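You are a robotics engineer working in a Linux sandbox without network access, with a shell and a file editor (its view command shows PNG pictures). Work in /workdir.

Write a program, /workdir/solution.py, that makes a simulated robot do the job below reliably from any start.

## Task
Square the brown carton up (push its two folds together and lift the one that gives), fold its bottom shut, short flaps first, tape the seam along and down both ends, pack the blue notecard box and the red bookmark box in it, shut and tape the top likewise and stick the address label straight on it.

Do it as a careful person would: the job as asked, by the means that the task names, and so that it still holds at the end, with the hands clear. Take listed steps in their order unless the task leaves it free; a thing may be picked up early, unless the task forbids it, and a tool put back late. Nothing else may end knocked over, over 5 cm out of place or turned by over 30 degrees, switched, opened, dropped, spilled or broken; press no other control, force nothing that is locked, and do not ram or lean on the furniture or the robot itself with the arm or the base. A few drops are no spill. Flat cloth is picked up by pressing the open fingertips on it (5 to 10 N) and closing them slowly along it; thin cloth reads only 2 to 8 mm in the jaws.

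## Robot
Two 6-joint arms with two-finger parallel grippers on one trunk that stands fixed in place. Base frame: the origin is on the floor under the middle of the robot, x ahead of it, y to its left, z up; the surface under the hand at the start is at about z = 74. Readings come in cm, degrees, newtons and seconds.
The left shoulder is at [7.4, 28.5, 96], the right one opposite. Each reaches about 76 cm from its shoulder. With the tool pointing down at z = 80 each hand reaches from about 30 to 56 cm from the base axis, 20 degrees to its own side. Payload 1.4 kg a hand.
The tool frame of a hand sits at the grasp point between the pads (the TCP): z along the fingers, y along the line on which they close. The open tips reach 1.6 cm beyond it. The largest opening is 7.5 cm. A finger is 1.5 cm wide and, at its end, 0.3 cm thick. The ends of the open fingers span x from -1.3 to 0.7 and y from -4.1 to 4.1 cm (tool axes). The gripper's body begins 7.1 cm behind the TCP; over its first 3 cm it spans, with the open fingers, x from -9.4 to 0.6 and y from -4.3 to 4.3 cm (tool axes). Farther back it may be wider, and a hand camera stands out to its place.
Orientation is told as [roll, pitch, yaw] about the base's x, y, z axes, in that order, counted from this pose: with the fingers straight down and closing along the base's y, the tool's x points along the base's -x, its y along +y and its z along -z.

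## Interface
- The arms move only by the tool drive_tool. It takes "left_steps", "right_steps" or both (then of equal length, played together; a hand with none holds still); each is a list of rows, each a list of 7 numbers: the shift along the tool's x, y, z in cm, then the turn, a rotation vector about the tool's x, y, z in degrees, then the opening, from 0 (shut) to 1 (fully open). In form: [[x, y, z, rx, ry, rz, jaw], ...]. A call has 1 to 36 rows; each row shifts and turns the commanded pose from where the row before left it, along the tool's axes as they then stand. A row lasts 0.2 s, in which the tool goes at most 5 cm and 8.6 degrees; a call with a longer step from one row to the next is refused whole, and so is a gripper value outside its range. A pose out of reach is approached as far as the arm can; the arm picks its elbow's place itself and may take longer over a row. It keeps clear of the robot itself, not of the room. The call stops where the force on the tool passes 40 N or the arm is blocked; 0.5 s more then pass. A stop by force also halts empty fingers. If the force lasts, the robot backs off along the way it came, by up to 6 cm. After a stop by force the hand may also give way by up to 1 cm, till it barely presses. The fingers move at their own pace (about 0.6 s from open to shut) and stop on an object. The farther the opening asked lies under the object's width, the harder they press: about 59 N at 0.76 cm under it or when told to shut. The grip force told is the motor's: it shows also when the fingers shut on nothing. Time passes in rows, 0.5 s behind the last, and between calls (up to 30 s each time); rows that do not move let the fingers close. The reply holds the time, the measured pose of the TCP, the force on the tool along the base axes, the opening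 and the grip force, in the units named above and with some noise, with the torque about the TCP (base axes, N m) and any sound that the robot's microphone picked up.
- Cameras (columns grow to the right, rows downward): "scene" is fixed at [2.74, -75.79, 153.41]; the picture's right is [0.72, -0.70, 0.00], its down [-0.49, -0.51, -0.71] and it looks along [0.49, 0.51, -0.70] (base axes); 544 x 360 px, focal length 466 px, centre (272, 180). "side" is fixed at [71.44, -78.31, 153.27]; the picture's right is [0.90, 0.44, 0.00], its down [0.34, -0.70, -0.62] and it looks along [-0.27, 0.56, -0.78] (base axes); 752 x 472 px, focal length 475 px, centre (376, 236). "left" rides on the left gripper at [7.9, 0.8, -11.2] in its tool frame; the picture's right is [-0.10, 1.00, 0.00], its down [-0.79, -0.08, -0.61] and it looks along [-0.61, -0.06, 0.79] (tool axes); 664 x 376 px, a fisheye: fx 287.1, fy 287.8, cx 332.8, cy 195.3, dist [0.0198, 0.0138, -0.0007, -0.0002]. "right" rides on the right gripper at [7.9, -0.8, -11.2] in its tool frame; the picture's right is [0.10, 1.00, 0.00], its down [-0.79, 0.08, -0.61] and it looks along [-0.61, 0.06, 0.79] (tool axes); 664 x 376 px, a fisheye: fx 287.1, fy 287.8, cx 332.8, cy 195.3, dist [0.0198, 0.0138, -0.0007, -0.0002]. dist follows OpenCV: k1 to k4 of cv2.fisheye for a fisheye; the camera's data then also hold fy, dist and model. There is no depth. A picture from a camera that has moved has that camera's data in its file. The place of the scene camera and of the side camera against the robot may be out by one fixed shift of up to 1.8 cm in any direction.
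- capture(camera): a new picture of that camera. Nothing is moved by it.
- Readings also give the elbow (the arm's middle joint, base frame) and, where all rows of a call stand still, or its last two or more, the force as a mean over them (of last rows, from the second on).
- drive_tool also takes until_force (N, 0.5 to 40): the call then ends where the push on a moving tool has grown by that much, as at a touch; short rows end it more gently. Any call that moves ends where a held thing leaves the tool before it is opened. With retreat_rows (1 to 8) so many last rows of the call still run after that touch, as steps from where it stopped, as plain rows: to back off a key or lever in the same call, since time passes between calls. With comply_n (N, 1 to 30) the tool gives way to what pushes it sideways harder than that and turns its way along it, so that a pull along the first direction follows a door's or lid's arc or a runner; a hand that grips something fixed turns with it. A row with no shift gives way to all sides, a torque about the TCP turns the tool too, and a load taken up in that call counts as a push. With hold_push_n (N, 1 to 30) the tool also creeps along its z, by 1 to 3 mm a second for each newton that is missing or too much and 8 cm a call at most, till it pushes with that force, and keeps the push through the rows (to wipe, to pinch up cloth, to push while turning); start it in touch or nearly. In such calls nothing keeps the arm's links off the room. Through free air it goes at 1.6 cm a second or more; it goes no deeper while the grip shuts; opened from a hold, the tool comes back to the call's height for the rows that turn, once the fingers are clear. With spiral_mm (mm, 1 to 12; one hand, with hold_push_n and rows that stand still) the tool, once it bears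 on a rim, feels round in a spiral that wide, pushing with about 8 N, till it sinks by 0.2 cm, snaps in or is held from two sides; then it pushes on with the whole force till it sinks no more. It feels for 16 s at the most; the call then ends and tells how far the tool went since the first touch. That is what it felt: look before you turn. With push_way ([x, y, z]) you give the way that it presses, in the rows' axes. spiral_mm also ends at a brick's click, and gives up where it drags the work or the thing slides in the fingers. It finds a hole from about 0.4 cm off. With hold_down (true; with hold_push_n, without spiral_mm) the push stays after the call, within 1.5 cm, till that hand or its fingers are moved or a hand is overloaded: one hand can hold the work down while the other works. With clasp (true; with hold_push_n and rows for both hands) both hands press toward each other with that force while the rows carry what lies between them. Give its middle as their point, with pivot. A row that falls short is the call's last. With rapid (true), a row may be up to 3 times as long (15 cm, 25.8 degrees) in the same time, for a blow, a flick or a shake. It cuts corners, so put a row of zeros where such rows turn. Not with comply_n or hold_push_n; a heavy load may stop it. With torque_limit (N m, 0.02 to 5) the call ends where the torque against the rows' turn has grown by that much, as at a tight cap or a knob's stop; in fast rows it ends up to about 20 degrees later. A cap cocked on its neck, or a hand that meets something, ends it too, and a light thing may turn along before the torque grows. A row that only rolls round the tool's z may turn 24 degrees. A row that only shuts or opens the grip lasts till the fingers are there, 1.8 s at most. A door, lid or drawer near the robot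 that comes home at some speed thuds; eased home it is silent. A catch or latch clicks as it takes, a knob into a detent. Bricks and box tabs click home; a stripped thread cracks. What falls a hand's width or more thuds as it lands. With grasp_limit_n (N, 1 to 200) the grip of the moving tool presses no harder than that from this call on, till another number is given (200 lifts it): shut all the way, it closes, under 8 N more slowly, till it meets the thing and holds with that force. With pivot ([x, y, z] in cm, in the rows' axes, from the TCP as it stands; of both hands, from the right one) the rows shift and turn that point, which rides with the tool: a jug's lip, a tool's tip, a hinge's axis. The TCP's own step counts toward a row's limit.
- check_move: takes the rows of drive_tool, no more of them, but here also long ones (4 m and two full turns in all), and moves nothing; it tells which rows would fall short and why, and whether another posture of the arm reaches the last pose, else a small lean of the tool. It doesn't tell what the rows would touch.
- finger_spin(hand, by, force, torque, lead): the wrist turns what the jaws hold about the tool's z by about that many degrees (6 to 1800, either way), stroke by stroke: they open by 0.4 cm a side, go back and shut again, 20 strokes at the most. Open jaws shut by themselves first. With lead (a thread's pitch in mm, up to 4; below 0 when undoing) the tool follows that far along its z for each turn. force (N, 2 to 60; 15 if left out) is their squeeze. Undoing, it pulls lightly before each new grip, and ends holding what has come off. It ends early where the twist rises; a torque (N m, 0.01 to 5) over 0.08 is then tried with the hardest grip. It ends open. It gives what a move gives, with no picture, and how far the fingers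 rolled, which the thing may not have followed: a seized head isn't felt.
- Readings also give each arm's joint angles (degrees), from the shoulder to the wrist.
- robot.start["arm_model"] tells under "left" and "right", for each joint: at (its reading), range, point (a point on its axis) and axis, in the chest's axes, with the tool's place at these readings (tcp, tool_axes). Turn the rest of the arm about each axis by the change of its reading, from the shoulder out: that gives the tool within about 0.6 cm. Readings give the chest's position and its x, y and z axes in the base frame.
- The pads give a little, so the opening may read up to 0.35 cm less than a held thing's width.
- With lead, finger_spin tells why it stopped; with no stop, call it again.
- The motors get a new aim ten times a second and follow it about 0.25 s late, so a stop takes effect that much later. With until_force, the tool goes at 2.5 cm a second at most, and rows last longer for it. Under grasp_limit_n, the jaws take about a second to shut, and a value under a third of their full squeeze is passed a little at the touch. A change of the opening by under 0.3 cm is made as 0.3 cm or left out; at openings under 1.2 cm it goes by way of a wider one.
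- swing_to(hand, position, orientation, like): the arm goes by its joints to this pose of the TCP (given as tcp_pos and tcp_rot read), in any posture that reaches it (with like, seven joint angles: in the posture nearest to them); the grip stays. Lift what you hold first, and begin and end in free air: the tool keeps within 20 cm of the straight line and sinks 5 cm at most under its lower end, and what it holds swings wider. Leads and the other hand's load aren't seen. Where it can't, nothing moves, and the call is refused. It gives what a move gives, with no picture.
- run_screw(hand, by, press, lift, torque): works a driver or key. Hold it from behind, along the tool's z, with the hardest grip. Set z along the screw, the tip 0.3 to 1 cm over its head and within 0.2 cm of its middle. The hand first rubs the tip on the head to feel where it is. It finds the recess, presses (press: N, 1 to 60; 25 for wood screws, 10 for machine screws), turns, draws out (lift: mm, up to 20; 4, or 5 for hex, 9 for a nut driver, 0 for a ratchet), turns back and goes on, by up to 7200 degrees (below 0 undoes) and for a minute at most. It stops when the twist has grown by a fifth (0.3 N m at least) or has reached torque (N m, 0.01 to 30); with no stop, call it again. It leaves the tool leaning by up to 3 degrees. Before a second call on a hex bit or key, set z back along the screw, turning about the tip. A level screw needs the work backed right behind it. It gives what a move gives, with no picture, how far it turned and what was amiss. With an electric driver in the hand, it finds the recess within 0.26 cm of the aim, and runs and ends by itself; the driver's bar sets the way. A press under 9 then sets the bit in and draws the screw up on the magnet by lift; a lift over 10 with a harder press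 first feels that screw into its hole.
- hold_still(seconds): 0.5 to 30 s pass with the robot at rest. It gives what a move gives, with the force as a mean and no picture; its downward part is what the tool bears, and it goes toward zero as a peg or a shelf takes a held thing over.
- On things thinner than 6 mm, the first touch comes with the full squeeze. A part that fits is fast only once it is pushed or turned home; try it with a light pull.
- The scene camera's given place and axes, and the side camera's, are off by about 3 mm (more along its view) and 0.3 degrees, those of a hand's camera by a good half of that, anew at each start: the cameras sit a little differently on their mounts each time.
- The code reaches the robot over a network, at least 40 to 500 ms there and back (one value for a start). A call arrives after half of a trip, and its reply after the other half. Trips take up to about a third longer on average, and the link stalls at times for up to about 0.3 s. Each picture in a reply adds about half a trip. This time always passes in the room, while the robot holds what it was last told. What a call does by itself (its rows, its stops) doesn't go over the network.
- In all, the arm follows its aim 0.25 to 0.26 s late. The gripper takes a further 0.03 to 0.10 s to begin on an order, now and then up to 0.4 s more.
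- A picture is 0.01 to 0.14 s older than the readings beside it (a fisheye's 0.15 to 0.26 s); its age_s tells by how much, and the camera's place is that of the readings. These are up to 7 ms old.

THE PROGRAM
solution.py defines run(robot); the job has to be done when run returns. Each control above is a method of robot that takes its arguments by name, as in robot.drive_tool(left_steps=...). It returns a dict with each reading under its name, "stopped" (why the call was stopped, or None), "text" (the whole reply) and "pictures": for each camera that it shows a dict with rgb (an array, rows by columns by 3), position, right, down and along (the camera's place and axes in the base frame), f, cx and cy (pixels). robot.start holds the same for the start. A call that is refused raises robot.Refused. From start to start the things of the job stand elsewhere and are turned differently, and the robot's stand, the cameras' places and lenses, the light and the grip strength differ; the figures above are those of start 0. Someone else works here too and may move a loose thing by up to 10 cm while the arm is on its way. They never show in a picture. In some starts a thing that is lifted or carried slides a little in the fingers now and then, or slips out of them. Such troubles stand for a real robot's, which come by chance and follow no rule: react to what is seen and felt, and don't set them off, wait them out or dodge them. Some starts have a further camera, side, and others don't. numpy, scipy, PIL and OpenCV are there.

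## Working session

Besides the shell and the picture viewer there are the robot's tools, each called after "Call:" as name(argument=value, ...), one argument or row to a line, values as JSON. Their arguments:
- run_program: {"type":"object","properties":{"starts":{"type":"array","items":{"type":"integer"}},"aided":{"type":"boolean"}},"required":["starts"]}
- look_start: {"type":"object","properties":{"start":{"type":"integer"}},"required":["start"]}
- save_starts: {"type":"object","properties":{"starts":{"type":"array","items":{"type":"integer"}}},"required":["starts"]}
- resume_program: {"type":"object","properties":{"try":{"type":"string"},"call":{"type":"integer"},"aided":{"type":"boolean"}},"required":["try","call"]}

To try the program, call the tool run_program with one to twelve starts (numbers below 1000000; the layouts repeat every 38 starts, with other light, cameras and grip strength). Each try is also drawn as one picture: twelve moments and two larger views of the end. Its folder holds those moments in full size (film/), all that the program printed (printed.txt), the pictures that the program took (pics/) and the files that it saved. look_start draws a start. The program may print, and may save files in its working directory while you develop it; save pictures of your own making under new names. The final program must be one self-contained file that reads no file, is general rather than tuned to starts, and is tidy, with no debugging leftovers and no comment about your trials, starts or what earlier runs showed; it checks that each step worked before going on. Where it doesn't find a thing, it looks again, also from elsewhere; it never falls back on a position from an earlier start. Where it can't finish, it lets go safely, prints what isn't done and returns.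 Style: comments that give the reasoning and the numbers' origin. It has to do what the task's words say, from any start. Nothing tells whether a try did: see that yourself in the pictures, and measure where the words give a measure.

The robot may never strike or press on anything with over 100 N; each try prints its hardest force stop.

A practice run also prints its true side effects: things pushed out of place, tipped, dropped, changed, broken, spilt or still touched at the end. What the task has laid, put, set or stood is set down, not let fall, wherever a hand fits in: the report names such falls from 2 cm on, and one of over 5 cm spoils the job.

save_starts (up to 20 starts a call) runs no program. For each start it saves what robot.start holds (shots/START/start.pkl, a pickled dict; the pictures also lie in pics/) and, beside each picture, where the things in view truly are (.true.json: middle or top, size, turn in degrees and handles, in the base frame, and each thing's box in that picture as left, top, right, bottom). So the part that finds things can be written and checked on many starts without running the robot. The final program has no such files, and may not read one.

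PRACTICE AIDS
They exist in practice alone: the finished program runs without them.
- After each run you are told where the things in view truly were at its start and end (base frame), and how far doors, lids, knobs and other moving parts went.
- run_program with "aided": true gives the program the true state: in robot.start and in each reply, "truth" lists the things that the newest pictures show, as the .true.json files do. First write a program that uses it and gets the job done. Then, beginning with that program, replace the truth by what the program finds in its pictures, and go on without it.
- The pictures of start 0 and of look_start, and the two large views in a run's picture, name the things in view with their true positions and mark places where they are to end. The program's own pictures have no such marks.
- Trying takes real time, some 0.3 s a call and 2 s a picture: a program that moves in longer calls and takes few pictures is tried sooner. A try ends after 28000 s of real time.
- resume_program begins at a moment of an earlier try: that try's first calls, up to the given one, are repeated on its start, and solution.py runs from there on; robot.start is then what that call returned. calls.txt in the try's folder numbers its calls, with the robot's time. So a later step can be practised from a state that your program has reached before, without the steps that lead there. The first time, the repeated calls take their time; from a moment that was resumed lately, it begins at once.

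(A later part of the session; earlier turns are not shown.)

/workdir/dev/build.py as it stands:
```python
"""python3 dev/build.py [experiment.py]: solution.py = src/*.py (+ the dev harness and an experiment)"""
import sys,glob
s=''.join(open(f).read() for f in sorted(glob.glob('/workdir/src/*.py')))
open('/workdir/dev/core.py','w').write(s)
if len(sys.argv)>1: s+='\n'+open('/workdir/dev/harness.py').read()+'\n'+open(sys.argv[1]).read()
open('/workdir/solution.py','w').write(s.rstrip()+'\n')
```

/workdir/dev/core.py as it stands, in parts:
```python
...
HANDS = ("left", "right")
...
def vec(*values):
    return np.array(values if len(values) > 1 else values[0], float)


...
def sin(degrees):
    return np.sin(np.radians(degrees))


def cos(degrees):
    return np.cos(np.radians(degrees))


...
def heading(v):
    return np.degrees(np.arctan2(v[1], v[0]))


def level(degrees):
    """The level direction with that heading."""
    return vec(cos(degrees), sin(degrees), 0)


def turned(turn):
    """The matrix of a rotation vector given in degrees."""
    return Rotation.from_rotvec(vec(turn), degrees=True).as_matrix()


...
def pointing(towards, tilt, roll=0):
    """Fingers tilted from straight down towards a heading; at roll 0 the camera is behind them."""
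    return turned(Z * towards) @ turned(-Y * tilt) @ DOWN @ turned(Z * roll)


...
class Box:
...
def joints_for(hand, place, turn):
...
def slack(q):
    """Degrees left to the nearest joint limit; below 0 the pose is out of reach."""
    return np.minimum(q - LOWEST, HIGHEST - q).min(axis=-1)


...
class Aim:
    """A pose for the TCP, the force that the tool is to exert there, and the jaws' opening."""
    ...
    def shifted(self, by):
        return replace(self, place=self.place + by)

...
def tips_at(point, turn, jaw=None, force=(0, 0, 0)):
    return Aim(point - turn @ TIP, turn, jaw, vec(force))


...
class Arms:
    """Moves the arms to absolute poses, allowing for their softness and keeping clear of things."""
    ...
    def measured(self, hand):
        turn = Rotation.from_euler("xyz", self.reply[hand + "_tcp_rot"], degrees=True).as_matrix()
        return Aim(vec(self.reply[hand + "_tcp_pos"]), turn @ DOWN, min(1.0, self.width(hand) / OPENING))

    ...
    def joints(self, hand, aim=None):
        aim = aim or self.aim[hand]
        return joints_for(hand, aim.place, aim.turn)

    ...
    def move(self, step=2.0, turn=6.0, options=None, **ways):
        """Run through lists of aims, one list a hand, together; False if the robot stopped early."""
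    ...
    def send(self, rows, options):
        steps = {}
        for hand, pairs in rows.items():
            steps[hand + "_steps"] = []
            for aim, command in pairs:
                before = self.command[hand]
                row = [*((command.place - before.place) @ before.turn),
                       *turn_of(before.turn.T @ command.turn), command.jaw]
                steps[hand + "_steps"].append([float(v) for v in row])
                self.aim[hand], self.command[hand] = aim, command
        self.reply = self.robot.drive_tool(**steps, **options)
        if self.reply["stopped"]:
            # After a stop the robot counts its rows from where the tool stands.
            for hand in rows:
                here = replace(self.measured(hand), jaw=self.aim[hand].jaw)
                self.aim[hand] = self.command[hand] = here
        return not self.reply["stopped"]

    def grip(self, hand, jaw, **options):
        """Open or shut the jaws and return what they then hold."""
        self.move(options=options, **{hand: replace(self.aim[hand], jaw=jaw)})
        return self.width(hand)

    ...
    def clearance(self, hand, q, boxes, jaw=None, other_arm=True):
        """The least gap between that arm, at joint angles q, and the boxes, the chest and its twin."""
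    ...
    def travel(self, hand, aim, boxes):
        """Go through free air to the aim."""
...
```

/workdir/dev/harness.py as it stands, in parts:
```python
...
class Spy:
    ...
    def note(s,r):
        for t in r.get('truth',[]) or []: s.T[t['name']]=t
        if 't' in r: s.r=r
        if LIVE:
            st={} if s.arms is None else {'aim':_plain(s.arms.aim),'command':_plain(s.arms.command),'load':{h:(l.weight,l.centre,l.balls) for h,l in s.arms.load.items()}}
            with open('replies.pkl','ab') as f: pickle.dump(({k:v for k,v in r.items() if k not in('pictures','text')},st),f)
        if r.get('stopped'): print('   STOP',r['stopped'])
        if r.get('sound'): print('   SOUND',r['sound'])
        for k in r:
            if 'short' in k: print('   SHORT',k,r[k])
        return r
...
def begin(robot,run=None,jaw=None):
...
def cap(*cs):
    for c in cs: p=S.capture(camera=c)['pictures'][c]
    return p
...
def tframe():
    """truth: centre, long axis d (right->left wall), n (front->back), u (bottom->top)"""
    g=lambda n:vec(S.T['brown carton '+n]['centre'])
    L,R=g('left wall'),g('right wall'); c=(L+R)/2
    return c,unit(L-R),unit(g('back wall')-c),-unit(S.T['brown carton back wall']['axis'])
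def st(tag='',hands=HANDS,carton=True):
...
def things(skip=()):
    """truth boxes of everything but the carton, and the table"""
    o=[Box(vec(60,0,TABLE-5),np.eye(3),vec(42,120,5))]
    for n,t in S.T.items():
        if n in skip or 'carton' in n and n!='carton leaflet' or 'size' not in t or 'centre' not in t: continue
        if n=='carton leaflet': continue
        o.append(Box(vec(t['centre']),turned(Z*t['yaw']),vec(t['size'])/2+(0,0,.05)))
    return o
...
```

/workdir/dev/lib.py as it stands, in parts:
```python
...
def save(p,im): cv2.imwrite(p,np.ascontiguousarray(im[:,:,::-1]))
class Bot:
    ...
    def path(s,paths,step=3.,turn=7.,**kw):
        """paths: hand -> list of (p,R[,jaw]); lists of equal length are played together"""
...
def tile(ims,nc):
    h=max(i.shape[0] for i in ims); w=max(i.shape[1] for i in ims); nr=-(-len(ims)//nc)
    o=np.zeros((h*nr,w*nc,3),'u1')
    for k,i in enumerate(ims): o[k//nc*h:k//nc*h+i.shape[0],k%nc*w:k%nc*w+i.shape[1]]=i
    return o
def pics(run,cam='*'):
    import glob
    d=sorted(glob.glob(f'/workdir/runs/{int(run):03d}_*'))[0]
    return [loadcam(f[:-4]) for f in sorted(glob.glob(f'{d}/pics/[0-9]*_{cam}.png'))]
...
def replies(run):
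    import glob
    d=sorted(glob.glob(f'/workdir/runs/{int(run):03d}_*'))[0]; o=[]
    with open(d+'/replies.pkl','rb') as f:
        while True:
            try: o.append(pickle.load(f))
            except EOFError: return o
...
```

```bash
cd /workdir && ./lg; ./vw $(ls runs | tail -1 | cut -c1-3) side 4 43 -12 92 36 325
```

```text
 c[43.4 -12.2 86.2] hd99 dz-0.00 th90 sh74 B:0,0,0,4 T:0,-0,1,0 L[50.4 -12.7 96.4] e[0.3 0.0 0.8] F[2.6 -2.3 4.5] w0.3 R[36.6 -37.9 98.5] e[0.1 0.1 -0.0] F[0.2 0.2 0.9] w0.0
pre c[43.4 -12.2 86.2] hd99 dz-0.00 th90 sh74 B:0,0,0,4 T:0,-0,1,0 L[50.3 -12.8 96.3] e[0.3 -0.0 0.7] F[2.0 -1.3 1.5] w0.3 R[45.0 -24.5 100.7] e[-0.2 0.0 0.1] F[-1.5 -0.7 -0.9] w6.0
in c[43.4 -12.2 86.2] hd99 dz-0.00 th90 sh74 B:0,0,0,4 T:0,-0,1,0 L[50.3 -12.8 96.3] e[0.2 -0.0 0.7] F[2.1 -0.6 1.3] w0.3 R[45.1 -24.7 95.8] e[0.0 -0.1 -0.0] F[1.5 0.0 0.6] w6.0
shut c[43.3 -13.6 86.2] hd100 dz-0.00 th90 sh85 B:0,-4,0,4 T:0,-0,1,0 L[50.3 -12.8 96.3] e[0.3 -0.0 0.7] F[1.8 -0.7 2.2] w0.3 R[45.1 -24.5 95.8] e[-0.0 0.1 -0.0] F[0.2 0.8 0.1] w0.3
15 c[43.2 -13.6 86.2] hd99 dz-0.01 th90 sh86 B:0,2,0,4 T:0,-0,1,0 L[50.2 -12.8 96.4] e[0.1 -0.0 0.8] F[1.9 1.4 2.3] w0.3 R[44.8 -23.6 96.3] e[-0.1 -0.3 0.6] F[0.8 -5.2 4.2] w0.4
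30 c[43.5 -13.1 86.3] hd100 dz-0.02 th90 sh83 B:0,2,0,4 T:0,-0,0,2 L[50.4 -12.5 96.5] e[0.3 0.3 0.9] F[0.7 2.3 2.6] w0.3 R[45.1 -23.0 96.7] e[0.4 -1.0 1.6] F[0.0 -6.0 9.3] w1.1
40 c[43.5 -13.1 86.3] hd99 dz-0.02 th90 sh82 B:0,2,0,4 T:0,-0,0,2 L[50.5 -12.5 96.5] e[0.4 0.3 0.9] F[0.0 2.9 2.2] w0.3 R[45.2 -22.9 96.8] e[0.6 -1.6 2.2] F[-0.3 -6.1 8.7] w1.2
open c[43.5 -12.7 86.2] hd100 dz-0.00 th90 sh81 B:0,2,0,4 T:0,-0,0,1 L[50.4 -12.4 96.3] e[0.3 0.3 0.7] F[1.8 0.2 1.5] w0.3 R[45.0 -22.5 96.3] e[1.0 -4.6 2.6] F[-1.3 -2.1 1.3] w2.3
60 c[43.7 -12.6 86.2] hd100 dz-0.00 th90 sh82 B:0,1,0,4 T:0,-0,0,1 R[44.7 -21.2 94.3] e[0.9 -4.6 1.4] F[-0.1 -0.6 0.9] w7.5
80 c[43.7 -12.6 86.1] hd100 dz0.00 th90 sh82 B:0,1,0,4 T:0,-0,0,1 R[44.4 -20.5 92.7] e[0.7 -4.5 0.9] F[1.9 0.5 0.1] w7.5
95 c[43.7 -12.6 86.1] hd100 dz0.00 th90 sh82 B:0,1,0,4 T:0,-0,0,1 R[44.4 -20.7 91.8] e[0.7 -4.7 0.9] F[0.7 0.7 0.4] w7.5
80 c[43.7 -12.6 86.1] hd101 dz0.00 th90 sh82 B:0,1,0,4 T:0,-0,0,1 R[44.4 -20.5 92.9] e[0.7 -4.6 1.1] F[1.0 -0.1 0.0] w7.5
60 c[43.7 -12.6 86.1] hd101 dz0.00 th90 sh82 B:0,1,0,4 T:0,-0,0,1 R[44.3 -21.0 94.1] e[0.5 -4.4 1.2] F[-2.1 -1.9 0.3] w7.5
40 c[43.7 -12.6 86.1] hd101 dz0.00 th90 sh82 B:0,1,0,4 T:0,-0,0,1 R[44.5 -22.0 95.1] e[0.5 -4.1 1.4] F[-2.6 -2.7 -0.8] w7.5
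20 c[43.7 -12.6 86.1] hd101 dz0.00 th90 sh82 B:0,1,0,4 T:0,-0,0,1 R[44.8 -23.0 96.0] e[0.5 -3.6 1.4] F[-0.9 -0.3 -1.7] w7.5
60 c[43.7 -12.6 86.1] hd101 dz0.00 th90 sh82 B:0,1,0,4 T:0,-0,0,1 R[44.4 -21.3 94.3] e[0.6 -4.7 1.4] F[2.8 1.1 1.1] w7.5
100 c[43.7 -12.6 86.1] hd101 dz0.00 th90 sh82 B:0,1,0,4 T:0,-0,0,1 R[44.5 -20.9 91.6] e[0.8 -4.8 1.0] F[2.0 1.1 0.4] w7.5
115 c[43.7 -12.6 86.2] hd101 dz0.00 th90 sh81 B:0,-1,0,4 T:0,-0,-0,2 R[44.7 -21.5 91.2] e[0.9 -5.0 1.9] F[-2.2 -0.8 3.9] w7.5
125 c[43.8 -12.6 86.2] hd101 dz0.00 th90 sh81 B:0,-4,0,4 T:0,-0,-1,2 R[44.8 -21.9 91.2] e[0.9 -4.9 2.6] F[0.8 0.9 8.2] w7.5
135 c[43.8 -12.6 86.2] hd101 dz0.00 th90 sh81 B:0,-10,0,4 T:0,-0,-1,2 R[45.0 -22.6 91.2] e[1.0 -5.1 3.3] F[-1.9 1.1 6.4] w7.5
145 c[43.8 -12.6 86.2] hd101 dz0.00 th90 sh81 B:0,-16,0,4 T:0,-0,-1,3 R[45.0 -23.4 91.0] e[1.0 -5.2 3.7] F[-2.2 1.4 7.8] w7.5
110 c[43.8 -12.6 86.2] hd101 dz0.00 th90 sh81 B:0,-2,0,4 T:0,-0,-1,1 R[44.6 -21.4 91.2] e[0.8 -5.1 1.5] F[-1.7 -0.7 -0.1] w7.5
90 c[43.7 -12.6 86.2] hd100 dz0.00 th90 sh81 B:0,-2,0,4 T:0,-0,-0,1 R[44.4 -20.8 92.2] e[0.7 -4.8 1.0] F[-0.5 0.0 -1.1] w7.5
70 c[43.7 -12.6 86.1] hd100 dz0.00 th90 sh81 B:0,-2,0,4 T:0,-0,-0,1 R[44.4 -20.6 93.6] e[0.7 -4.4 1.2] F[-3.0 -1.9 -0.6] w7.5
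```

```bash
cd /workdir && python3 - <<'E'
import sys; sys.path.insert(0,'dev')
from lib import *
rs=replies(34)
for r,c in rs[6:11]: print({k:v for k,v in r.items() if k!='truth' and not k.startswith('left') and 'chest' not in k})
E
sed -n 66,80p runs/034_start21/calls.txt
```

```text
{'stopped': None, 't': 90.8, 'right_tcp_pos': [44.3, -22.38, 98.0], 'right_tcp_rot': [-30.3, -24.9, 18.4], 'right_wrist_force': [0.0, -6.0, 9.3], 'right_wrist_torque': [1.64, 0.6, -0.2], 'right_grip_width': 1.07, 'right_gripper_force': 52.7, 'right_joint angles': [23.9, 15.3, 0.0, 92.4, 50.6, 122.5, 5.9], 'right_elbow': [14.2, -26.41, 121.51], "right joints allow a turn about the tool's z of": [120.0, -10.0]}
{'stopped': None, 't': 91.6, 'right_tcp_pos': [44.34, -22.25, 98.01], 'right_tcp_rot': [-32.7, -24.8, 19.1], 'right_wrist_force': [-0.3, -6.1, 8.7], 'right_wrist_torque': [1.67, 0.46, -0.13], 'right_grip_width': 1.18, 'right_gripper_force': 52.8, 'right_joint angles': [25.0, 15.9, 0.0, 92.2, 50.7, 125.0, 6.5], 'right_elbow': [14.4, -26.09, 121.39], 'right hand out of reach, approached as far as the arm can': 'row 1 (row 1: the arm would meet the other arm; short by 0.4 cm and 3.0 degrees)', "right joints allow a turn about the tool's z of": [110.0, 0.0]}
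{'stopped': None, 'taken': ''}
{'stopped': None, 't': 93.2, 'right_tcp_pos': [44.18, -21.8, 97.47], 'right_tcp_rot': [-35.8, -23.0, 22.5], 'right_wrist_force': [-1.3, -2.1, 1.3], 'right_wrist_torque': [0.03, -0.06, -0.01], 'right_grip_width': 2.3, 'right_gripper_force': 0.7, 'right_joint angles': [26.6, 16.9, 0.0, 93.0, 49.9, 127.3, 4.8], 'right_elbow': [14.72, -25.68, 121.3], 'right hand out of reach, approached as far as the arm can': 'row 1 (row 1: the arm would meet the other arm; short by 0.9 cm and 0.0 degrees)', "right joints allow a turn about the tool's z of": [110.0, 0.0]}
{'stopped': None, 't': 94.2, 'right_tcp_pos': [43.94, -20.75, 95.59], 'right_tcp_rot': [-24.8, -23.2, 18.7], 'right_wrist_force': [-0.1, -0.6, 0.9], 'right_wrist_torque': [0.13, -0.04, -0.02], 'right_grip_width': 7.49, 'right_gripper_force': 0.1, 'right_joint angles': [24.2, 16.5, 0.0, 94.5, 48.2, 116.8, 5.6], 'right_elbow': [14.7, -26.1, 121.31], "right joints allow a turn about the tool's z of": [110.0, -20.0]}
66 85.6 s drive_tool
67 86.8 s drive_tool
68 88.1 s drive_tool
69 88.2 s capture
70 89.5 s drive_tool
71 90.8 s drive_tool
72 91.6 s drive_tool
73 91.8 s capture
74 93.2 s drive_tool
75 94.2 s drive_tool
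76 95.2 s drive_tool
77 96.3 s drive_tool
78 97.3 s drive_tool
79 98.3 s drive_tool
80 99.4 s drive_tool
```

View /workdir/v/a.png

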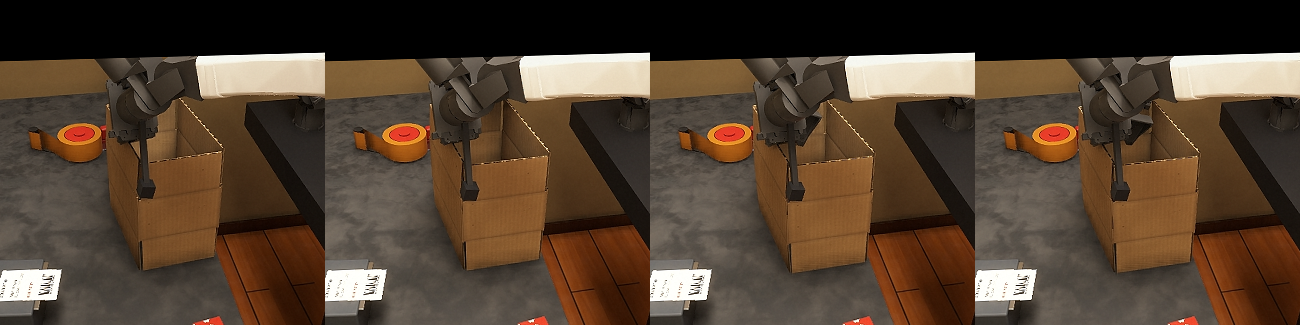

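```bash
cd /workdir && python3 - <<'E'
s=open('src/10_arm.py').read()
s=s.replace("""        if self.reply["stopped"]:
            # After a stop the robot counts its rows from where the tool stands.
            for hand in rows:
                here = replace(self.measured(hand), jaw=self.aim[hand].jaw)
                self.aim[hand] = self.command[hand] = here
        return not self.reply["stopped"]
""","""        stopped = self.reply["stopped"] or any("out of reach" in key for key in self.reply)
        if stopped:
            # After a stop the robot counts its rows from where the tool stands.
            for hand in rows:
                here = replace(self.measured(hand), jaw=self.aim[hand].jaw)
                self.aim[hand] = self.command[hand] = here
        return not stopped
""")
open('src/10_arm.py','w').write(s)
s=open('dev/harness.py').read()
s=s.replace("if 'short' in k: print","if 'reach' in k or 'short' in k: print")
open('dev/harness.py','w').write(s)
import sys; sys.path.insert(0,'dev')
import lib
from core import *
rs=lib.replies(34)
for i in (5,6,7,9):
    r,c=rs[i]
    class R: start=r
    a=Arms(R); print(a.clearance('right',a.joints('right'),[]), a.clearance('right',joints_for('right',*c['command']['right'][:2]),[]))
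E
cat > x/e.py <<'E'
def hinge(n):
    t=S.T['brown carton '+n]; return vec(t['pivot'])
def run(robot):
    a=begin(robot,32); st('')
    c,d,n,u=tframe(); W=things()+[Box(c,turned(Z*heading(d)),vec(12.8,7.6,12.2))]
    B=hinge('back bottom flap'); n=np.cross(d,Z)
    L=a.aim['left']; M=turned(d*12); a.move(left=Aim(B+M@(L.place-B),M@L.turn)); st('lean')
    B=hinge('back bottom flap')
    H=B-n*7.4-d*10.6-Z*.4
    R0=pointing(heading(n),25)
    def on(phi,lean,jaw,r=5.2,side=0):
        R=turned(-n*lean)@R0
        return tips_at(H+r*(d*sin(phi)+Z*cos(phi))+side*(d*cos(lean)-Z*sin(lean)),R,jaw)
    a.travel('right',on(0,0,.8,10),W); st('pre'); a.move(right=on(0,0,.8)); st('in'); a.grip('right',0); st('shut'); cap('right')
    for phi in(10,20): a.move(right=on(phi,phi,0),turn=5); st(f'{phi}')
    cap('right')
    a.move(right=[on(22,20,.3,side=.9),on(25,15,.6,side=2),on(30,5,.6,side=2.1)],step=1); st('open')
    for phi in(45,60,80,95,80,60,40,20,60,100,115,125,135,145,110,90,70):
        a.move(step=1.5,right=on(phi,np.interp(phi,[30,100],[5,-15]),.6,side=2.1)); st(f'{phi}','right')
        if phi in(135,): cap('right')
    cap('right')
E
python3 dev/build.py x/e.py && python3 dev/mock.py r32@83.1
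```

```text
3.7867199325633454 2.9213324174513144
0.4700774232414253 -2.0313702372065605
-0.1773189087776843 -3.758081541382631
-1.4285592428301555 -1.4009495721217342mock ok 24 calls 53 rows
```

Call:
resume_program(
  try="032_start21",
  call=65,
  aided=true,
)

```text
start 21: the program ran to its end; ended at 111 s after 28 calls; force stops 0; side effects: order carton back bottom is still touched; order carton right bottom is still touched; picture: runs/035_start21/film.png
truly, at the start (base frame, cm): brown carton middle [46.4, -8.5, 74.2], turned -83.0 degrees; blue notecard box middle [51.0, 19.8, 75.6], turned 103.0 degrees; brown carton inside top [42.2, -9.0, 81.6], turned -83.0 degrees; red bookmark box middle [39.8, 17.4, 75.3], turned -173.0 degrees; address label middle [67.8, 4.6, 81.5], turned -98.0 degrees; brown carton front bottom flap middle [38.0, -9.6, 74.2], turned to 0.0 degrees (shut 90.0, open 0.0); brown carton left bottom flap middle [37.9, -6.3, 74.8], turned to 0.0 degrees (shut 90.0, open 0.0); brown carton back bottom flap middle [39.8, -24.0, 75.1], turned to 0.0 degrees (shut 90.0, open 0.0); brown carton right bottom flap middle [40.6, -27.1, 74.4], turned to -0.0 degrees (shut 90.0, open 0.0); brown carton left wall middle [46.0, -5.3, 74.8], turned to 2.0 degrees (shut 90.0, open 0.0); brown carton back wall middle [48.3, -22.9, 75.1], turned to 178.0 degrees (shut 90.0, open 0.0); brown carton right wall middle [48.7, -26.1, 74.4], turned to 2.0 degrees (shut 90.0, open 0.0); brown carton left top flap middle [54.0, -4.2, 74.8], turned to 0.0 degrees (shut 90.0, open 0.0); brown carton front top flap middle [54.9, -7.4, 74.2], turned to 0.0 degrees (shut 90.0, open 0.0); brown carton back top flap middle [56.7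, -21.8, 75.1], turned to 0.0 degrees (shut 90.0, open 0.0); brown carton right top flap middle [56.7, -25.1, 74.4], turned to -0.0 degrees (shut 90.0, open 0.0)
truly, at the end (base frame, cm): brown carton middle [37.0, -7.8, 86.9], turned -80.0 degrees; blue notecard box middle [51.0, 19.8, 75.6], turned 103.0 degrees; brown carton inside top [44.5, -6.5, 90.7], turned -80.0 degrees; red bookmark box middle [39.5, 18.3, 75.3], turned -172.0 degrees; address label middle [67.8, 4.6, 81.5], turned -98.0 degrees; brown carton back bottom flap middle [51.6, -12.6, 94.6], turned to -2.3 degrees (shut 90.0, open 0.0); brown carton right bottom flap middle [46.2, -20.8, 94.6], turned to -0.7 degrees (shut 90.0, open 0.0); brown carton right wall middle [45.7, -20.8, 86.5], turned to 59.8 degrees (shut 90.0, open 0.0); brown carton back wall middle [51.0, -12.7, 86.2], turned to 120.2 degrees (shut 90.0, open 0.0); brown carton front bottom flap middle [37.5, -7.7, 95.4], turned to 0.1 degrees (shut 90.0, open 0.0); brown carton left bottom flap middle [42.7, 0.3, 94.6], turned to 0.0 degrees (shut 90.0, open 0.0); brown carton right top flap middle [45.2, -21.0, 78.4], turned to -1.5 degrees (shut 90.0, open 0.0); brown carton back top flap middle [50.4, -12.8, 77.7], turned to 0.8 degrees (shut 90.0, open 0.0); brown carton left wall middle [42.2, 0.2, 86.5], turned to 59.8 degrees (shut 90.0, open 0.0); brown carton front top flap middle [36.5, -7.9, 78.4], turned to -1.1 degrees (shut 90.0, open 0.0); brown carton left top flap middle [41.8, 0.2, 78.4], turned to 0.0 degrees (shut 90.0, open 0.0)
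truly, parts that move: brown carton front bottom flap turns from 90 (shut) to 0 (open) degrees: 0 at the start, 0 to 0.1 on the way, 0.1 at the end; brown carton left bottom flap turns from 90 (shut) to 0 (open) degrees: 0 at the start, 0 to 0 on the way, 0 at the end; brown carton back bottom flap turns from 90 (shut) to 0 (open) degrees: 0 at the start, -6.2 to 4.5 on the way, -2.3 at the end; brown carton right bottom flap turns from 90 (shut) to 0 (open) degrees: -0 at the start, -6.9 to 15.2 on the way, -0.7 at the end; brown carton left wall turns from 90 (shut) to 0 (open) degrees: 2 at the start, 2 to 85.8 on the way, 59.8 at the end; brown carton back wall turns from 90 (shut) to 0 (open) degrees: 178 at the start, 94.2 to 178 on the way, 120.2 at the end; brown carton right wall turns from 90 (shut) to 0 (open) degrees: 2 at the start, 2 to 85.8 on the way, 59.8 at the end; brown carton left top flap turns from 90 (shut) to 0 (open) degrees: 0 at the start, 0 to 0 on the way, 0 at the end
```

```bash
cd /workdir && ./lg; python3 - <<'E'
import sys; sys.path.insert(0,'dev')
from lib import *
ps=pics(35,'right'); save('v/a.png',tile([p['rgb'] for p in ps[-4:]],2))
E
```

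```text
 c[43.4 -12.2 86.2] hd99 dz-0.00 th90 sh74 B:0,0,0,4 T:0,-0,1,0 L[50.4 -12.7 96.4] e[0.3 0.0 0.8] F[2.6 -2.3 4.5] w0.3 R[36.6 -37.9 98.5] e[0.1 0.1 -0.0] F[0.2 0.2 0.9] w0.0
lean c[43.5 -12.2 86.3] hd99 dz-0.00 th91 sh74 B:0,0,0,-5 T:0,-0,1,0 L[51.3 -12.6 96.4] e[0.3 -0.0 0.8] F[3.0 -2.1 2.2] w0.3 R[36.6 -37.9 98.5] e[0.1 0.1 -0.0] F[0.4 -0.6 1.1] w0.0
pre c[43.5 -12.2 86.3] hd99 dz0.00 th91 sh74 B:0,0,0,-5 T:0,-0,1,0 L[51.5 -12.5 96.4] e[0.4 0.1 0.8] F[-0.1 -1.1 1.1] w0.3 R[45.2 -24.5 100.7] e[-0.2 -0.0 0.0] F[-2.2 -0.1 -1.2] w6.0
in c[43.5 -12.2 86.3] hd99 dz0.00 th91 sh74 B:0,0,0,-5 T:0,-0,1,0 L[51.5 -12.5 96.4] e[0.4 0.1 0.8] F[-0.2 -0.1 1.6] w0.3 R[45.4 -24.4 95.8] e[-0.0 0.1 -0.0] F[0.9 0.0 0.5] w6.0
shut c[43.5 -13.6 86.3] hd100 dz-0.00 th91 sh86 B:0,-4,0,-5 T:0,-0,1,0 L[51.5 -12.5 96.4] e[0.4 0.1 0.8] F[0.7 -0.1 0.9] w0.3 R[45.4 -24.3 95.8] e[-0.1 0.2 -0.0] F[-0.8 -1.3 -0.4] w0.3
10 c[43.5 -13.6 86.2] hd100 dz0.00 th91 sh86 B:0,6,0,-6 T:0,-0,1,1 L[51.4 -12.5 96.4] e[0.4 0.1 0.7] F[1.0 -1.0 1.0] w0.3 R[45.2 -23.4 95.9] e[-0.1 0.2 0.1] F[-1.8 -0.8 0.0] w0.3
20 c[43.5 -13.6 86.2] hd100 dz-0.00 th90 sh86 B:0,15,0,-6 T:0,-0,1,2 L[51.4 -12.5 96.4] e[0.4 0.1 0.8] F[0.0 -0.5 0.9] w0.3 R[45.0 -22.6 95.8] e[-0.2 0.1 0.3] F[-0.3 -0.7 2.5] w0.3
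open c[43.5 -11.7 86.2] hd99 dz0.00 th91 sh71 B:0,3,0,-6 T:0,-0,1,1 L[51.4 -12.5 96.4] e[0.4 0.1 0.7] F[-0.7 0.0 0.4] w0.3 R[44.7 -19.9 94.9] e[0.0 -0.1 -0.0] F[1.4 -0.1 0.2] w4.5
45 c[43.6 -11.2 86.2] hd99 dz0.00 th91 sh66 B:0,3,0,-6 T:0,-0,1,1 R[44.5 -19.0 94.4] e[0.0 -0.2 0.1] F[0.0 -0.1 1.1] w4.5
60 c[43.9 -10.4 86.2] hd99 dz0.00 th91 sh60 B:0,3,0,-6 T:0,-0,1,1 R[44.3 -18.3 93.5] e[-0.0 -0.3 0.1] F[2.7 0.0 0.5] w4.5
80 c[44.0 -9.9 86.2] hd99 dz0.00 th91 sh56 B:0,2,0,-6 T:0,-0,1,1 R[44.2 -17.7 92.1] e[-0.1 -0.3 0.2] F[1.3 0.1 1.3] w4.5
95 c[44.1 -9.8 86.2] hd99 dz0.00 th90 sh55 B:0,2,0,-6 T:0,-0,1,2 R[44.1 -17.5 91.1] e[-0.1 -0.1 0.5] F[-2.3 -0.9 0.7] w4.5
80 c[43.9 -10.1 86.4] hd99 dz0.00 th92 sh57 B:0,2,0,-4 T:0,-0,1,-0 R[43.9 -17.7 91.8] e[-0.3 -0.3 -0.1] F[-1.9 -1.0 -1.0] w4.5
60 c[43.6 -10.4 86.5] hd99 dz0.00 th93 sh60 B:0,2,0,-3 T:0,-0,1,-0 R[44.1 -18.1 93.0] e[-0.3 -0.2 -0.3] F[-0.6 -0.5 -1.1] w4.5
40 c[43.5 -11.2 86.5] hd99 dz0.00 th93 sh67 B:0,2,0,-3 T:0,-0,1,-0 R[44.5 -19.1 94.6] e[-0.0 -0.0 0.1] F[3.1 1.4 0.7] w4.5
20 c[43.4 -11.5 86.5] hd99 dz0.00 th93 sh69 B:0,2,0,-3 T:0,-0,1,-0 R[44.8 -20.4 95.2] e[-0.0 0.2 -0.1] F[-0.3 0.4 -1.2] w4.5
60 c[43.6 -10.5 86.5] hd99 dz0.00 th93 sh61 B:0,2,0,-3 T:0,-0,1,-0 R[44.5 -18.3 93.7] e[0.1 -0.4 0.3] F[0.6 -0.7 0.1] w4.5
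100 c[44.2 -9.6 86.3] hd99 dz0.00 th91 sh53 B:0,-1,0,-5 T:0,-0,1,4 R[44.5 -17.4 91.2] e[0.2 0.0 1.0] F[0.2 -0.9 3.6] w4.5
115 c[44.3 -9.6 86.1] hd99 dz0.00 th90 sh53 B:0,-2,0,-6 T:0,-1,1,5 R[44.4 -17.5 90.6] e[0.0 0.3 1.7] F[-3.6 -0.2 5.0] w4.5
125 c[44.5 -9.5 86.1] hd99 dz0.00 th90 sh53 B:0,-3,0,-6 T:0,-2,-0,6 R[44.5 -17.5 90.5] e[0.1 0.8 2.3] F[-2.9 -0.7 10.5] w4.6
135 c[44.5 -9.5 86.1] hd99 dz0.00 th90 sh53 B:0,-5,0,-5 T:0,-2,-1,7 R[44.6 -17.5 90.5] e[0.1 1.4 3.0] F[-1.7 -1.0 13.0] w4.5
145 c[44.5 -9.5 86.1] hd99 dz0.00 th90 sh53 B:0,-7,0,-5 T:0,-2,-1,8 R[44.6 -17.6 90.4] e[-0.0 2.0 3.5] F[-2.8 0.4 14.6] w4.6
   STOP stopped in row 3 (right hand): the held thing left the tool; the commanded pose is now the measured one
110 c[44.5 -9.7 86.2] hd99 dz0.00 th91 sh55 B:0,-2,0,-5 T:0,-2,-1,1 R[44.5 -17.5 90.9] e[0.0 0.0 0.0] F[-0.4 -1.0 0.4] w4.5
90 c[44.4 -9.9 86.2] hd99 dz0.00 th91 sh57 B:0,-1,0,-5 T:0,-2,-1,1 R[44.2 -17.5 90.9] e[-0.1 -0.2 -0.2] F[-0.3 -1.3 0.2] w4.5
70 c[44.0 -10.3 86.5] hd100 dz0.00 th93 sh60 B:0,-1,0,-2 T:0,-2,-1,1 R[43.9 -17.8 92.1] e[-0.4 -0.3 -0.6] F[-0.7 -0.8 -0.7] w4.5
```

View /workdir/v/a.png

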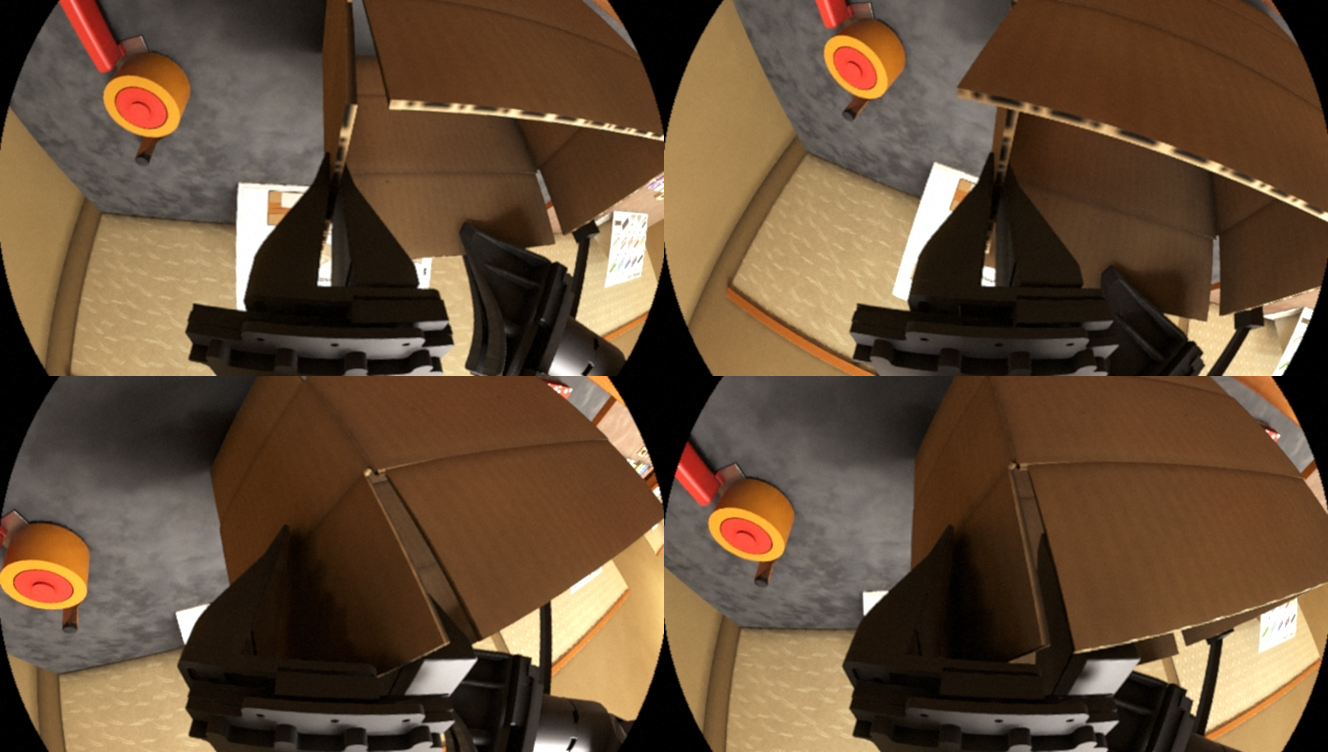

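```bash
cd /workdir && cat > x/e.py <<'E'
def hinge(n):
    t=S.T['brown carton '+n]; return vec(t['pivot'])
def run(robot):
    a=begin(robot,32); st('')
    c,d,n,u=tframe(); W=things()+[Box(c,turned(Z*heading(d)),vec(12.8,7.6,12.2))]
    n=np.cross(d,Z); sg={'left':-1,'right':1}
    H={h:hinge(h+' bottom flap') for h in HANDS}
    def on(h,phi,lean,jaw,r=5.2,side=0,F=0,hd=None):
        i=(d if hd is None else level(hd))*sg[h]
        R=turned(np.cross(Z,i)*lean)@pointing(heading(i*sg[h])-90,25)
        return tips_at(H[h]+r*(i*sin(phi)+Z*cos(phi))+side*(i*cos(lean)-Z*sin(lean)),R,jaw,F*(i*cos(phi)-Z*sin(phi)))
    a.move(left=a.aim['left'].shifted(Z*4))
    hd=heading(d)+10
    for h in HANDS: a.travel(h,on(h,0,0,.7,10,hd=hd),W)
    st('pre'); a.move(**{h:on(h,0,0,.7,hd=hd) for h in HANDS}); st('in')
    a.move(**{h:on(h,0,0,0,hd=hd) for h in HANDS});a.move(**{h:on(h,0,0,0,hd=hd) for h in HANDS}); st('shut')
    a.move(**{h:on(h,0,0,0) for h in HANDS}); st('sq'); cap('left','right')
    a.move(right=on('right',0,0,.4,side=1.4)); st('open')
    for phi in(10,20,30,45,60,80,95,80,60,40,20,60,100,115,125,135,145,110,90,70):
        a.move(step=1.5,right=on('right',phi,np.interp(phi,[0,100],[0,-20]),np.interp(phi,[0,30],[.4,.6]),side=np.interp(phi,[0,30],[1.4,2.1]))); st(f'{phi}')
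        if phi in(135,): cap('right','side')
    cap('right','side')
E
python3 dev/build.py x/e.py && python3 dev/mock.py r32
```

```text
Traceback (most recent call last):
  File "/workdir/dev/mock.py", line 45, in <module>
    runpy.run_path('/workdir/solution.py',run_name='sol')['run'](m); print('mock ok',m.n,'calls',m.rows,'rows',file=sys.stderr)
    ~~~~~~~~~~~~~~~~~~~~~~~~~~~~~~~~~~~~~~~~~~~~~~~~~~~~~~~~~~~~^^^
  File "/workdir/solution.py", line 459, in run
    for h in HANDS: a.travel(h,on(h,0,0,.7,10,hd=hd),W)
                    ~~~~~~~~^^^^^^^^^^^^^^^^^^^^^^^^^^^
  File "/workdir/solution.py", line 362, in travel
    raise GiveUp(f"the {hand} hand cannot reach {aim.place.round()}")
sol.GiveUp: the left hand cannot reach [ 41.  -2. 102.]
```

```bash
cd /workdir && python3 - <<'E'
import sys; sys.path.insert(0,'dev')
from core import *
for c in((43.4,-12.2),(43,-5),(43,0),(48,-10),(48,0),(38,-10)):
  for hd in(90,100,110):
    print(c,hd,*[h[0]+' '+' '.join('%4.0f'%min(slack(joints_for(h,(p:=tips_at(vec(*c,z)+s*10.6*level(hd),pointing(hd-90,t))).place,p.turn)) for z in(96,100)) for t in(15,25,35,45,55)) for h,s in(('left',1),('right',-1))])
E
```

```text
(43.4, -12.2) 90 l  -10    4   24   40   48 r   15   29   43   53   41
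(43.4, -12.2) 100 l  -13    0   16   29   40 r   13   29   44   56   44
(43.4, -12.2) 110 l  -16   -8    5   14   21 r   10   27   43   59   48
(43, -5) 90 l    1   19   34   48   53 r   12   27   41   55   47
(43, -5) 100 l    2   16   28   39   43 r   11   27   43   58   48
(43, -5) 110 l    1   11   19   27   35 r    8   26   43   59   50
(43, 0) 90 l    8   24   38   52   54 r    8   24   38   52   54
(43, 0) 100 l    9   21   33   45   47 r    6   25   41   57   53
(43, 0) 110 l    7   17   25   34   39 r    1   24   42   59   55
(48, -10) 90 l   -8   -2   24   42   53 r    8   26   42   58   51
(48, -10) 100 l  -11   -6   17   33   44 r    3   25   42   59   54
(48, -10) 110 l  -14  -10    7   19   31 r   -9   22   40   58   58
(48, 0) 90 l  -10   19   36   53   61 r  -10   19   36   53   61
(48, 0) 100 l   -1   17   32   46   51 r   -8   18   38   56   63
(48, 0) 110 l    1   14   25   37   42 r   -7   15   38   57   66
(38, -10) 90 l    1   16   29   41   45 r   17   29   41   46   35
(38, -10) 100 l    1   11   21   30   37 r   17   30   44   47   36
(38, -10) 110 l   -1    5   10   15   18 r   16   30   44   50   39
```

```bash
cd /workdir && sed -i 's/-90,25)/-90,40)/' x/e.py && python3 dev/build.py x/e.py && python3 dev/mock.py r32
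```

```text
mock ok 28 calls 78 rows
```

Call:
resume_program(
  try="032_start21",
  call=68,
  aided=true,
)

```text
start 21: the program ran to its end; ended at 122 s after 34 calls; force stops 0; side effects: order carton left bottom is still touched; order carton right bottom is still touched; picture: runs/036_start21/film.png
truly, at the start (base frame, cm): brown carton middle [46.4, -8.5, 74.2], turned -83.0 degrees; blue notecard box middle [51.0, 19.8, 75.6], turned 103.0 degrees; brown carton inside top [42.2, -9.0, 81.6], turned -83.0 degrees; red bookmark box middle [39.8, 17.4, 75.3], turned -173.0 degrees; address label middle [67.8, 4.6, 81.5], turned -98.0 degrees; brown carton front bottom flap middle [38.0, -9.6, 74.2], turned to 0.0 degrees (shut 90.0, open 0.0); brown carton left bottom flap middle [37.9, -6.3, 74.8], turned to 0.0 degrees (shut 90.0, open 0.0); brown carton back bottom flap middle [39.8, -24.0, 75.1], turned to 0.0 degrees (shut 90.0, open 0.0); brown carton right bottom flap middle [40.6, -27.1, 74.4], turned to -0.0 degrees (shut 90.0, open 0.0); brown carton left wall middle [46.0, -5.3, 74.8], turned to 2.0 degrees (shut 90.0, open 0.0); brown carton back wall middle [48.3, -22.9, 75.1], turned to 178.0 degrees (shut 90.0, open 0.0); brown carton right wall middle [48.7, -26.1, 74.4], turned to 2.0 degrees (shut 90.0, open 0.0); brown carton left top flap middle [54.0, -4.2, 74.8], turned to 0.0 degrees (shut 90.0, open 0.0); brown carton front top flap middle [54.9, -7.4, 74.2], turned to 0.0 degrees (shut 90.0, open 0.0); brown carton back top flap middle [56.7, -21.8, 75.1], turned to 0.0 degrees (shut 90.0, open 0.0); brown carton right top flap middle [56.7, -25.1, 74.4], turned to -0.0 degrees (shut 90.0, open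 0.0)
truly, at the end (base frame, cm): brown carton middle [35.9, -10.5, 86.1], turned -76.0 degrees; blue notecard box middle [51.0, 19.8, 75.6], turned 103.0 degrees; red bookmark box middle [39.5, 18.3, 75.3], turned -172.0 degrees; address label middle [67.8, 4.6, 81.5], turned -98.0 degrees; brown carton right bottom flap middle [45.8, -19.6, 94.3], turned to 3.5 degrees (shut 90.0, open 0.0); brown carton left bottom flap middle [40.8, 0.5, 94.2], turned to 6.8 degrees (shut 90.0, open 0.0); brown carton right wall middle [45.8, -19.8, 86.1], turned to 84.6 degrees (shut 90.0, open 0.0); brown carton left wall middle [40.8, 0.9, 86.1], turned to 84.6 degrees (shut 90.0, open 0.0); brown carton front bottom flap middle [35.9, -10.5, 94.7], turned to 0.1 degrees (shut 90.0, open 0.0); brown carton back bottom flap middle [50.6, -8.3, 94.7], turned to 0.8 degrees (shut 90.0, open 0.0); brown carton back wall middle [50.6, -8.3, 86.1], turned to 95.4 degrees (shut 90.0, open 0.0); brown carton right top flap middle [45.8, -19.8, 78.0], turned to -0.0 degrees (shut 90.0, open 0.0); brown carton left top flap middle [40.8, 0.9, 78.0], turned to 0.0 degrees (shut 90.0, open 0.0); brown carton front top flap middle [35.9, -10.5, 77.6], turned to 0.3 degrees (shut 90.0, open 0.0); brown carton back top flap middle [50.6, -8.3, 77.6], turned to -0.1 degrees (shut 90.0, open 0.0); red tape gun middle [54.5, -47.6, 76.9], turned 10.0 degrees
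truly, parts that move: brown carton front bottom flap turns from 90 (shut) to 0 (open) degrees: 0 at the start, 0 to 0.1 on the way, 0.1 at the end; brown carton left bottom flap turns from 90 (shut) to 0 (open) degrees: 0 at the start, 0 to 6.8 on the way, 6.8 at the end; brown carton back bottom flap turns from 90 (shut) to 0 (open) degrees: 0 at the start, 0 to 0.8 on the way, 0.8 at the end; brown carton right bottom flap turns from 90 (shut) to 0 (open) degrees: -0 at the start, -3.8 to 7.3 on the way, 3.5 at the end; brown carton left wall turns from 90 (shut) to 0 (open) degrees: 2 at the start, 2 to 95.9 on the way, 84.6 at the end; brown carton back wall turns from 90 (shut) to 0 (open) degrees: 178 at the start, 84.1 to 178 on the way, 95.4 at the end; brown carton right wall turns from 90 (shut) to 0 (open) degrees: 2 at the start, 2 to 95.9 on the way, 84.6 at the end; brown carton left top flap turns from 90 (shut) to 0 (open) degrees: 0 at the start, 0 to 0 on the way, 0 at the end
```

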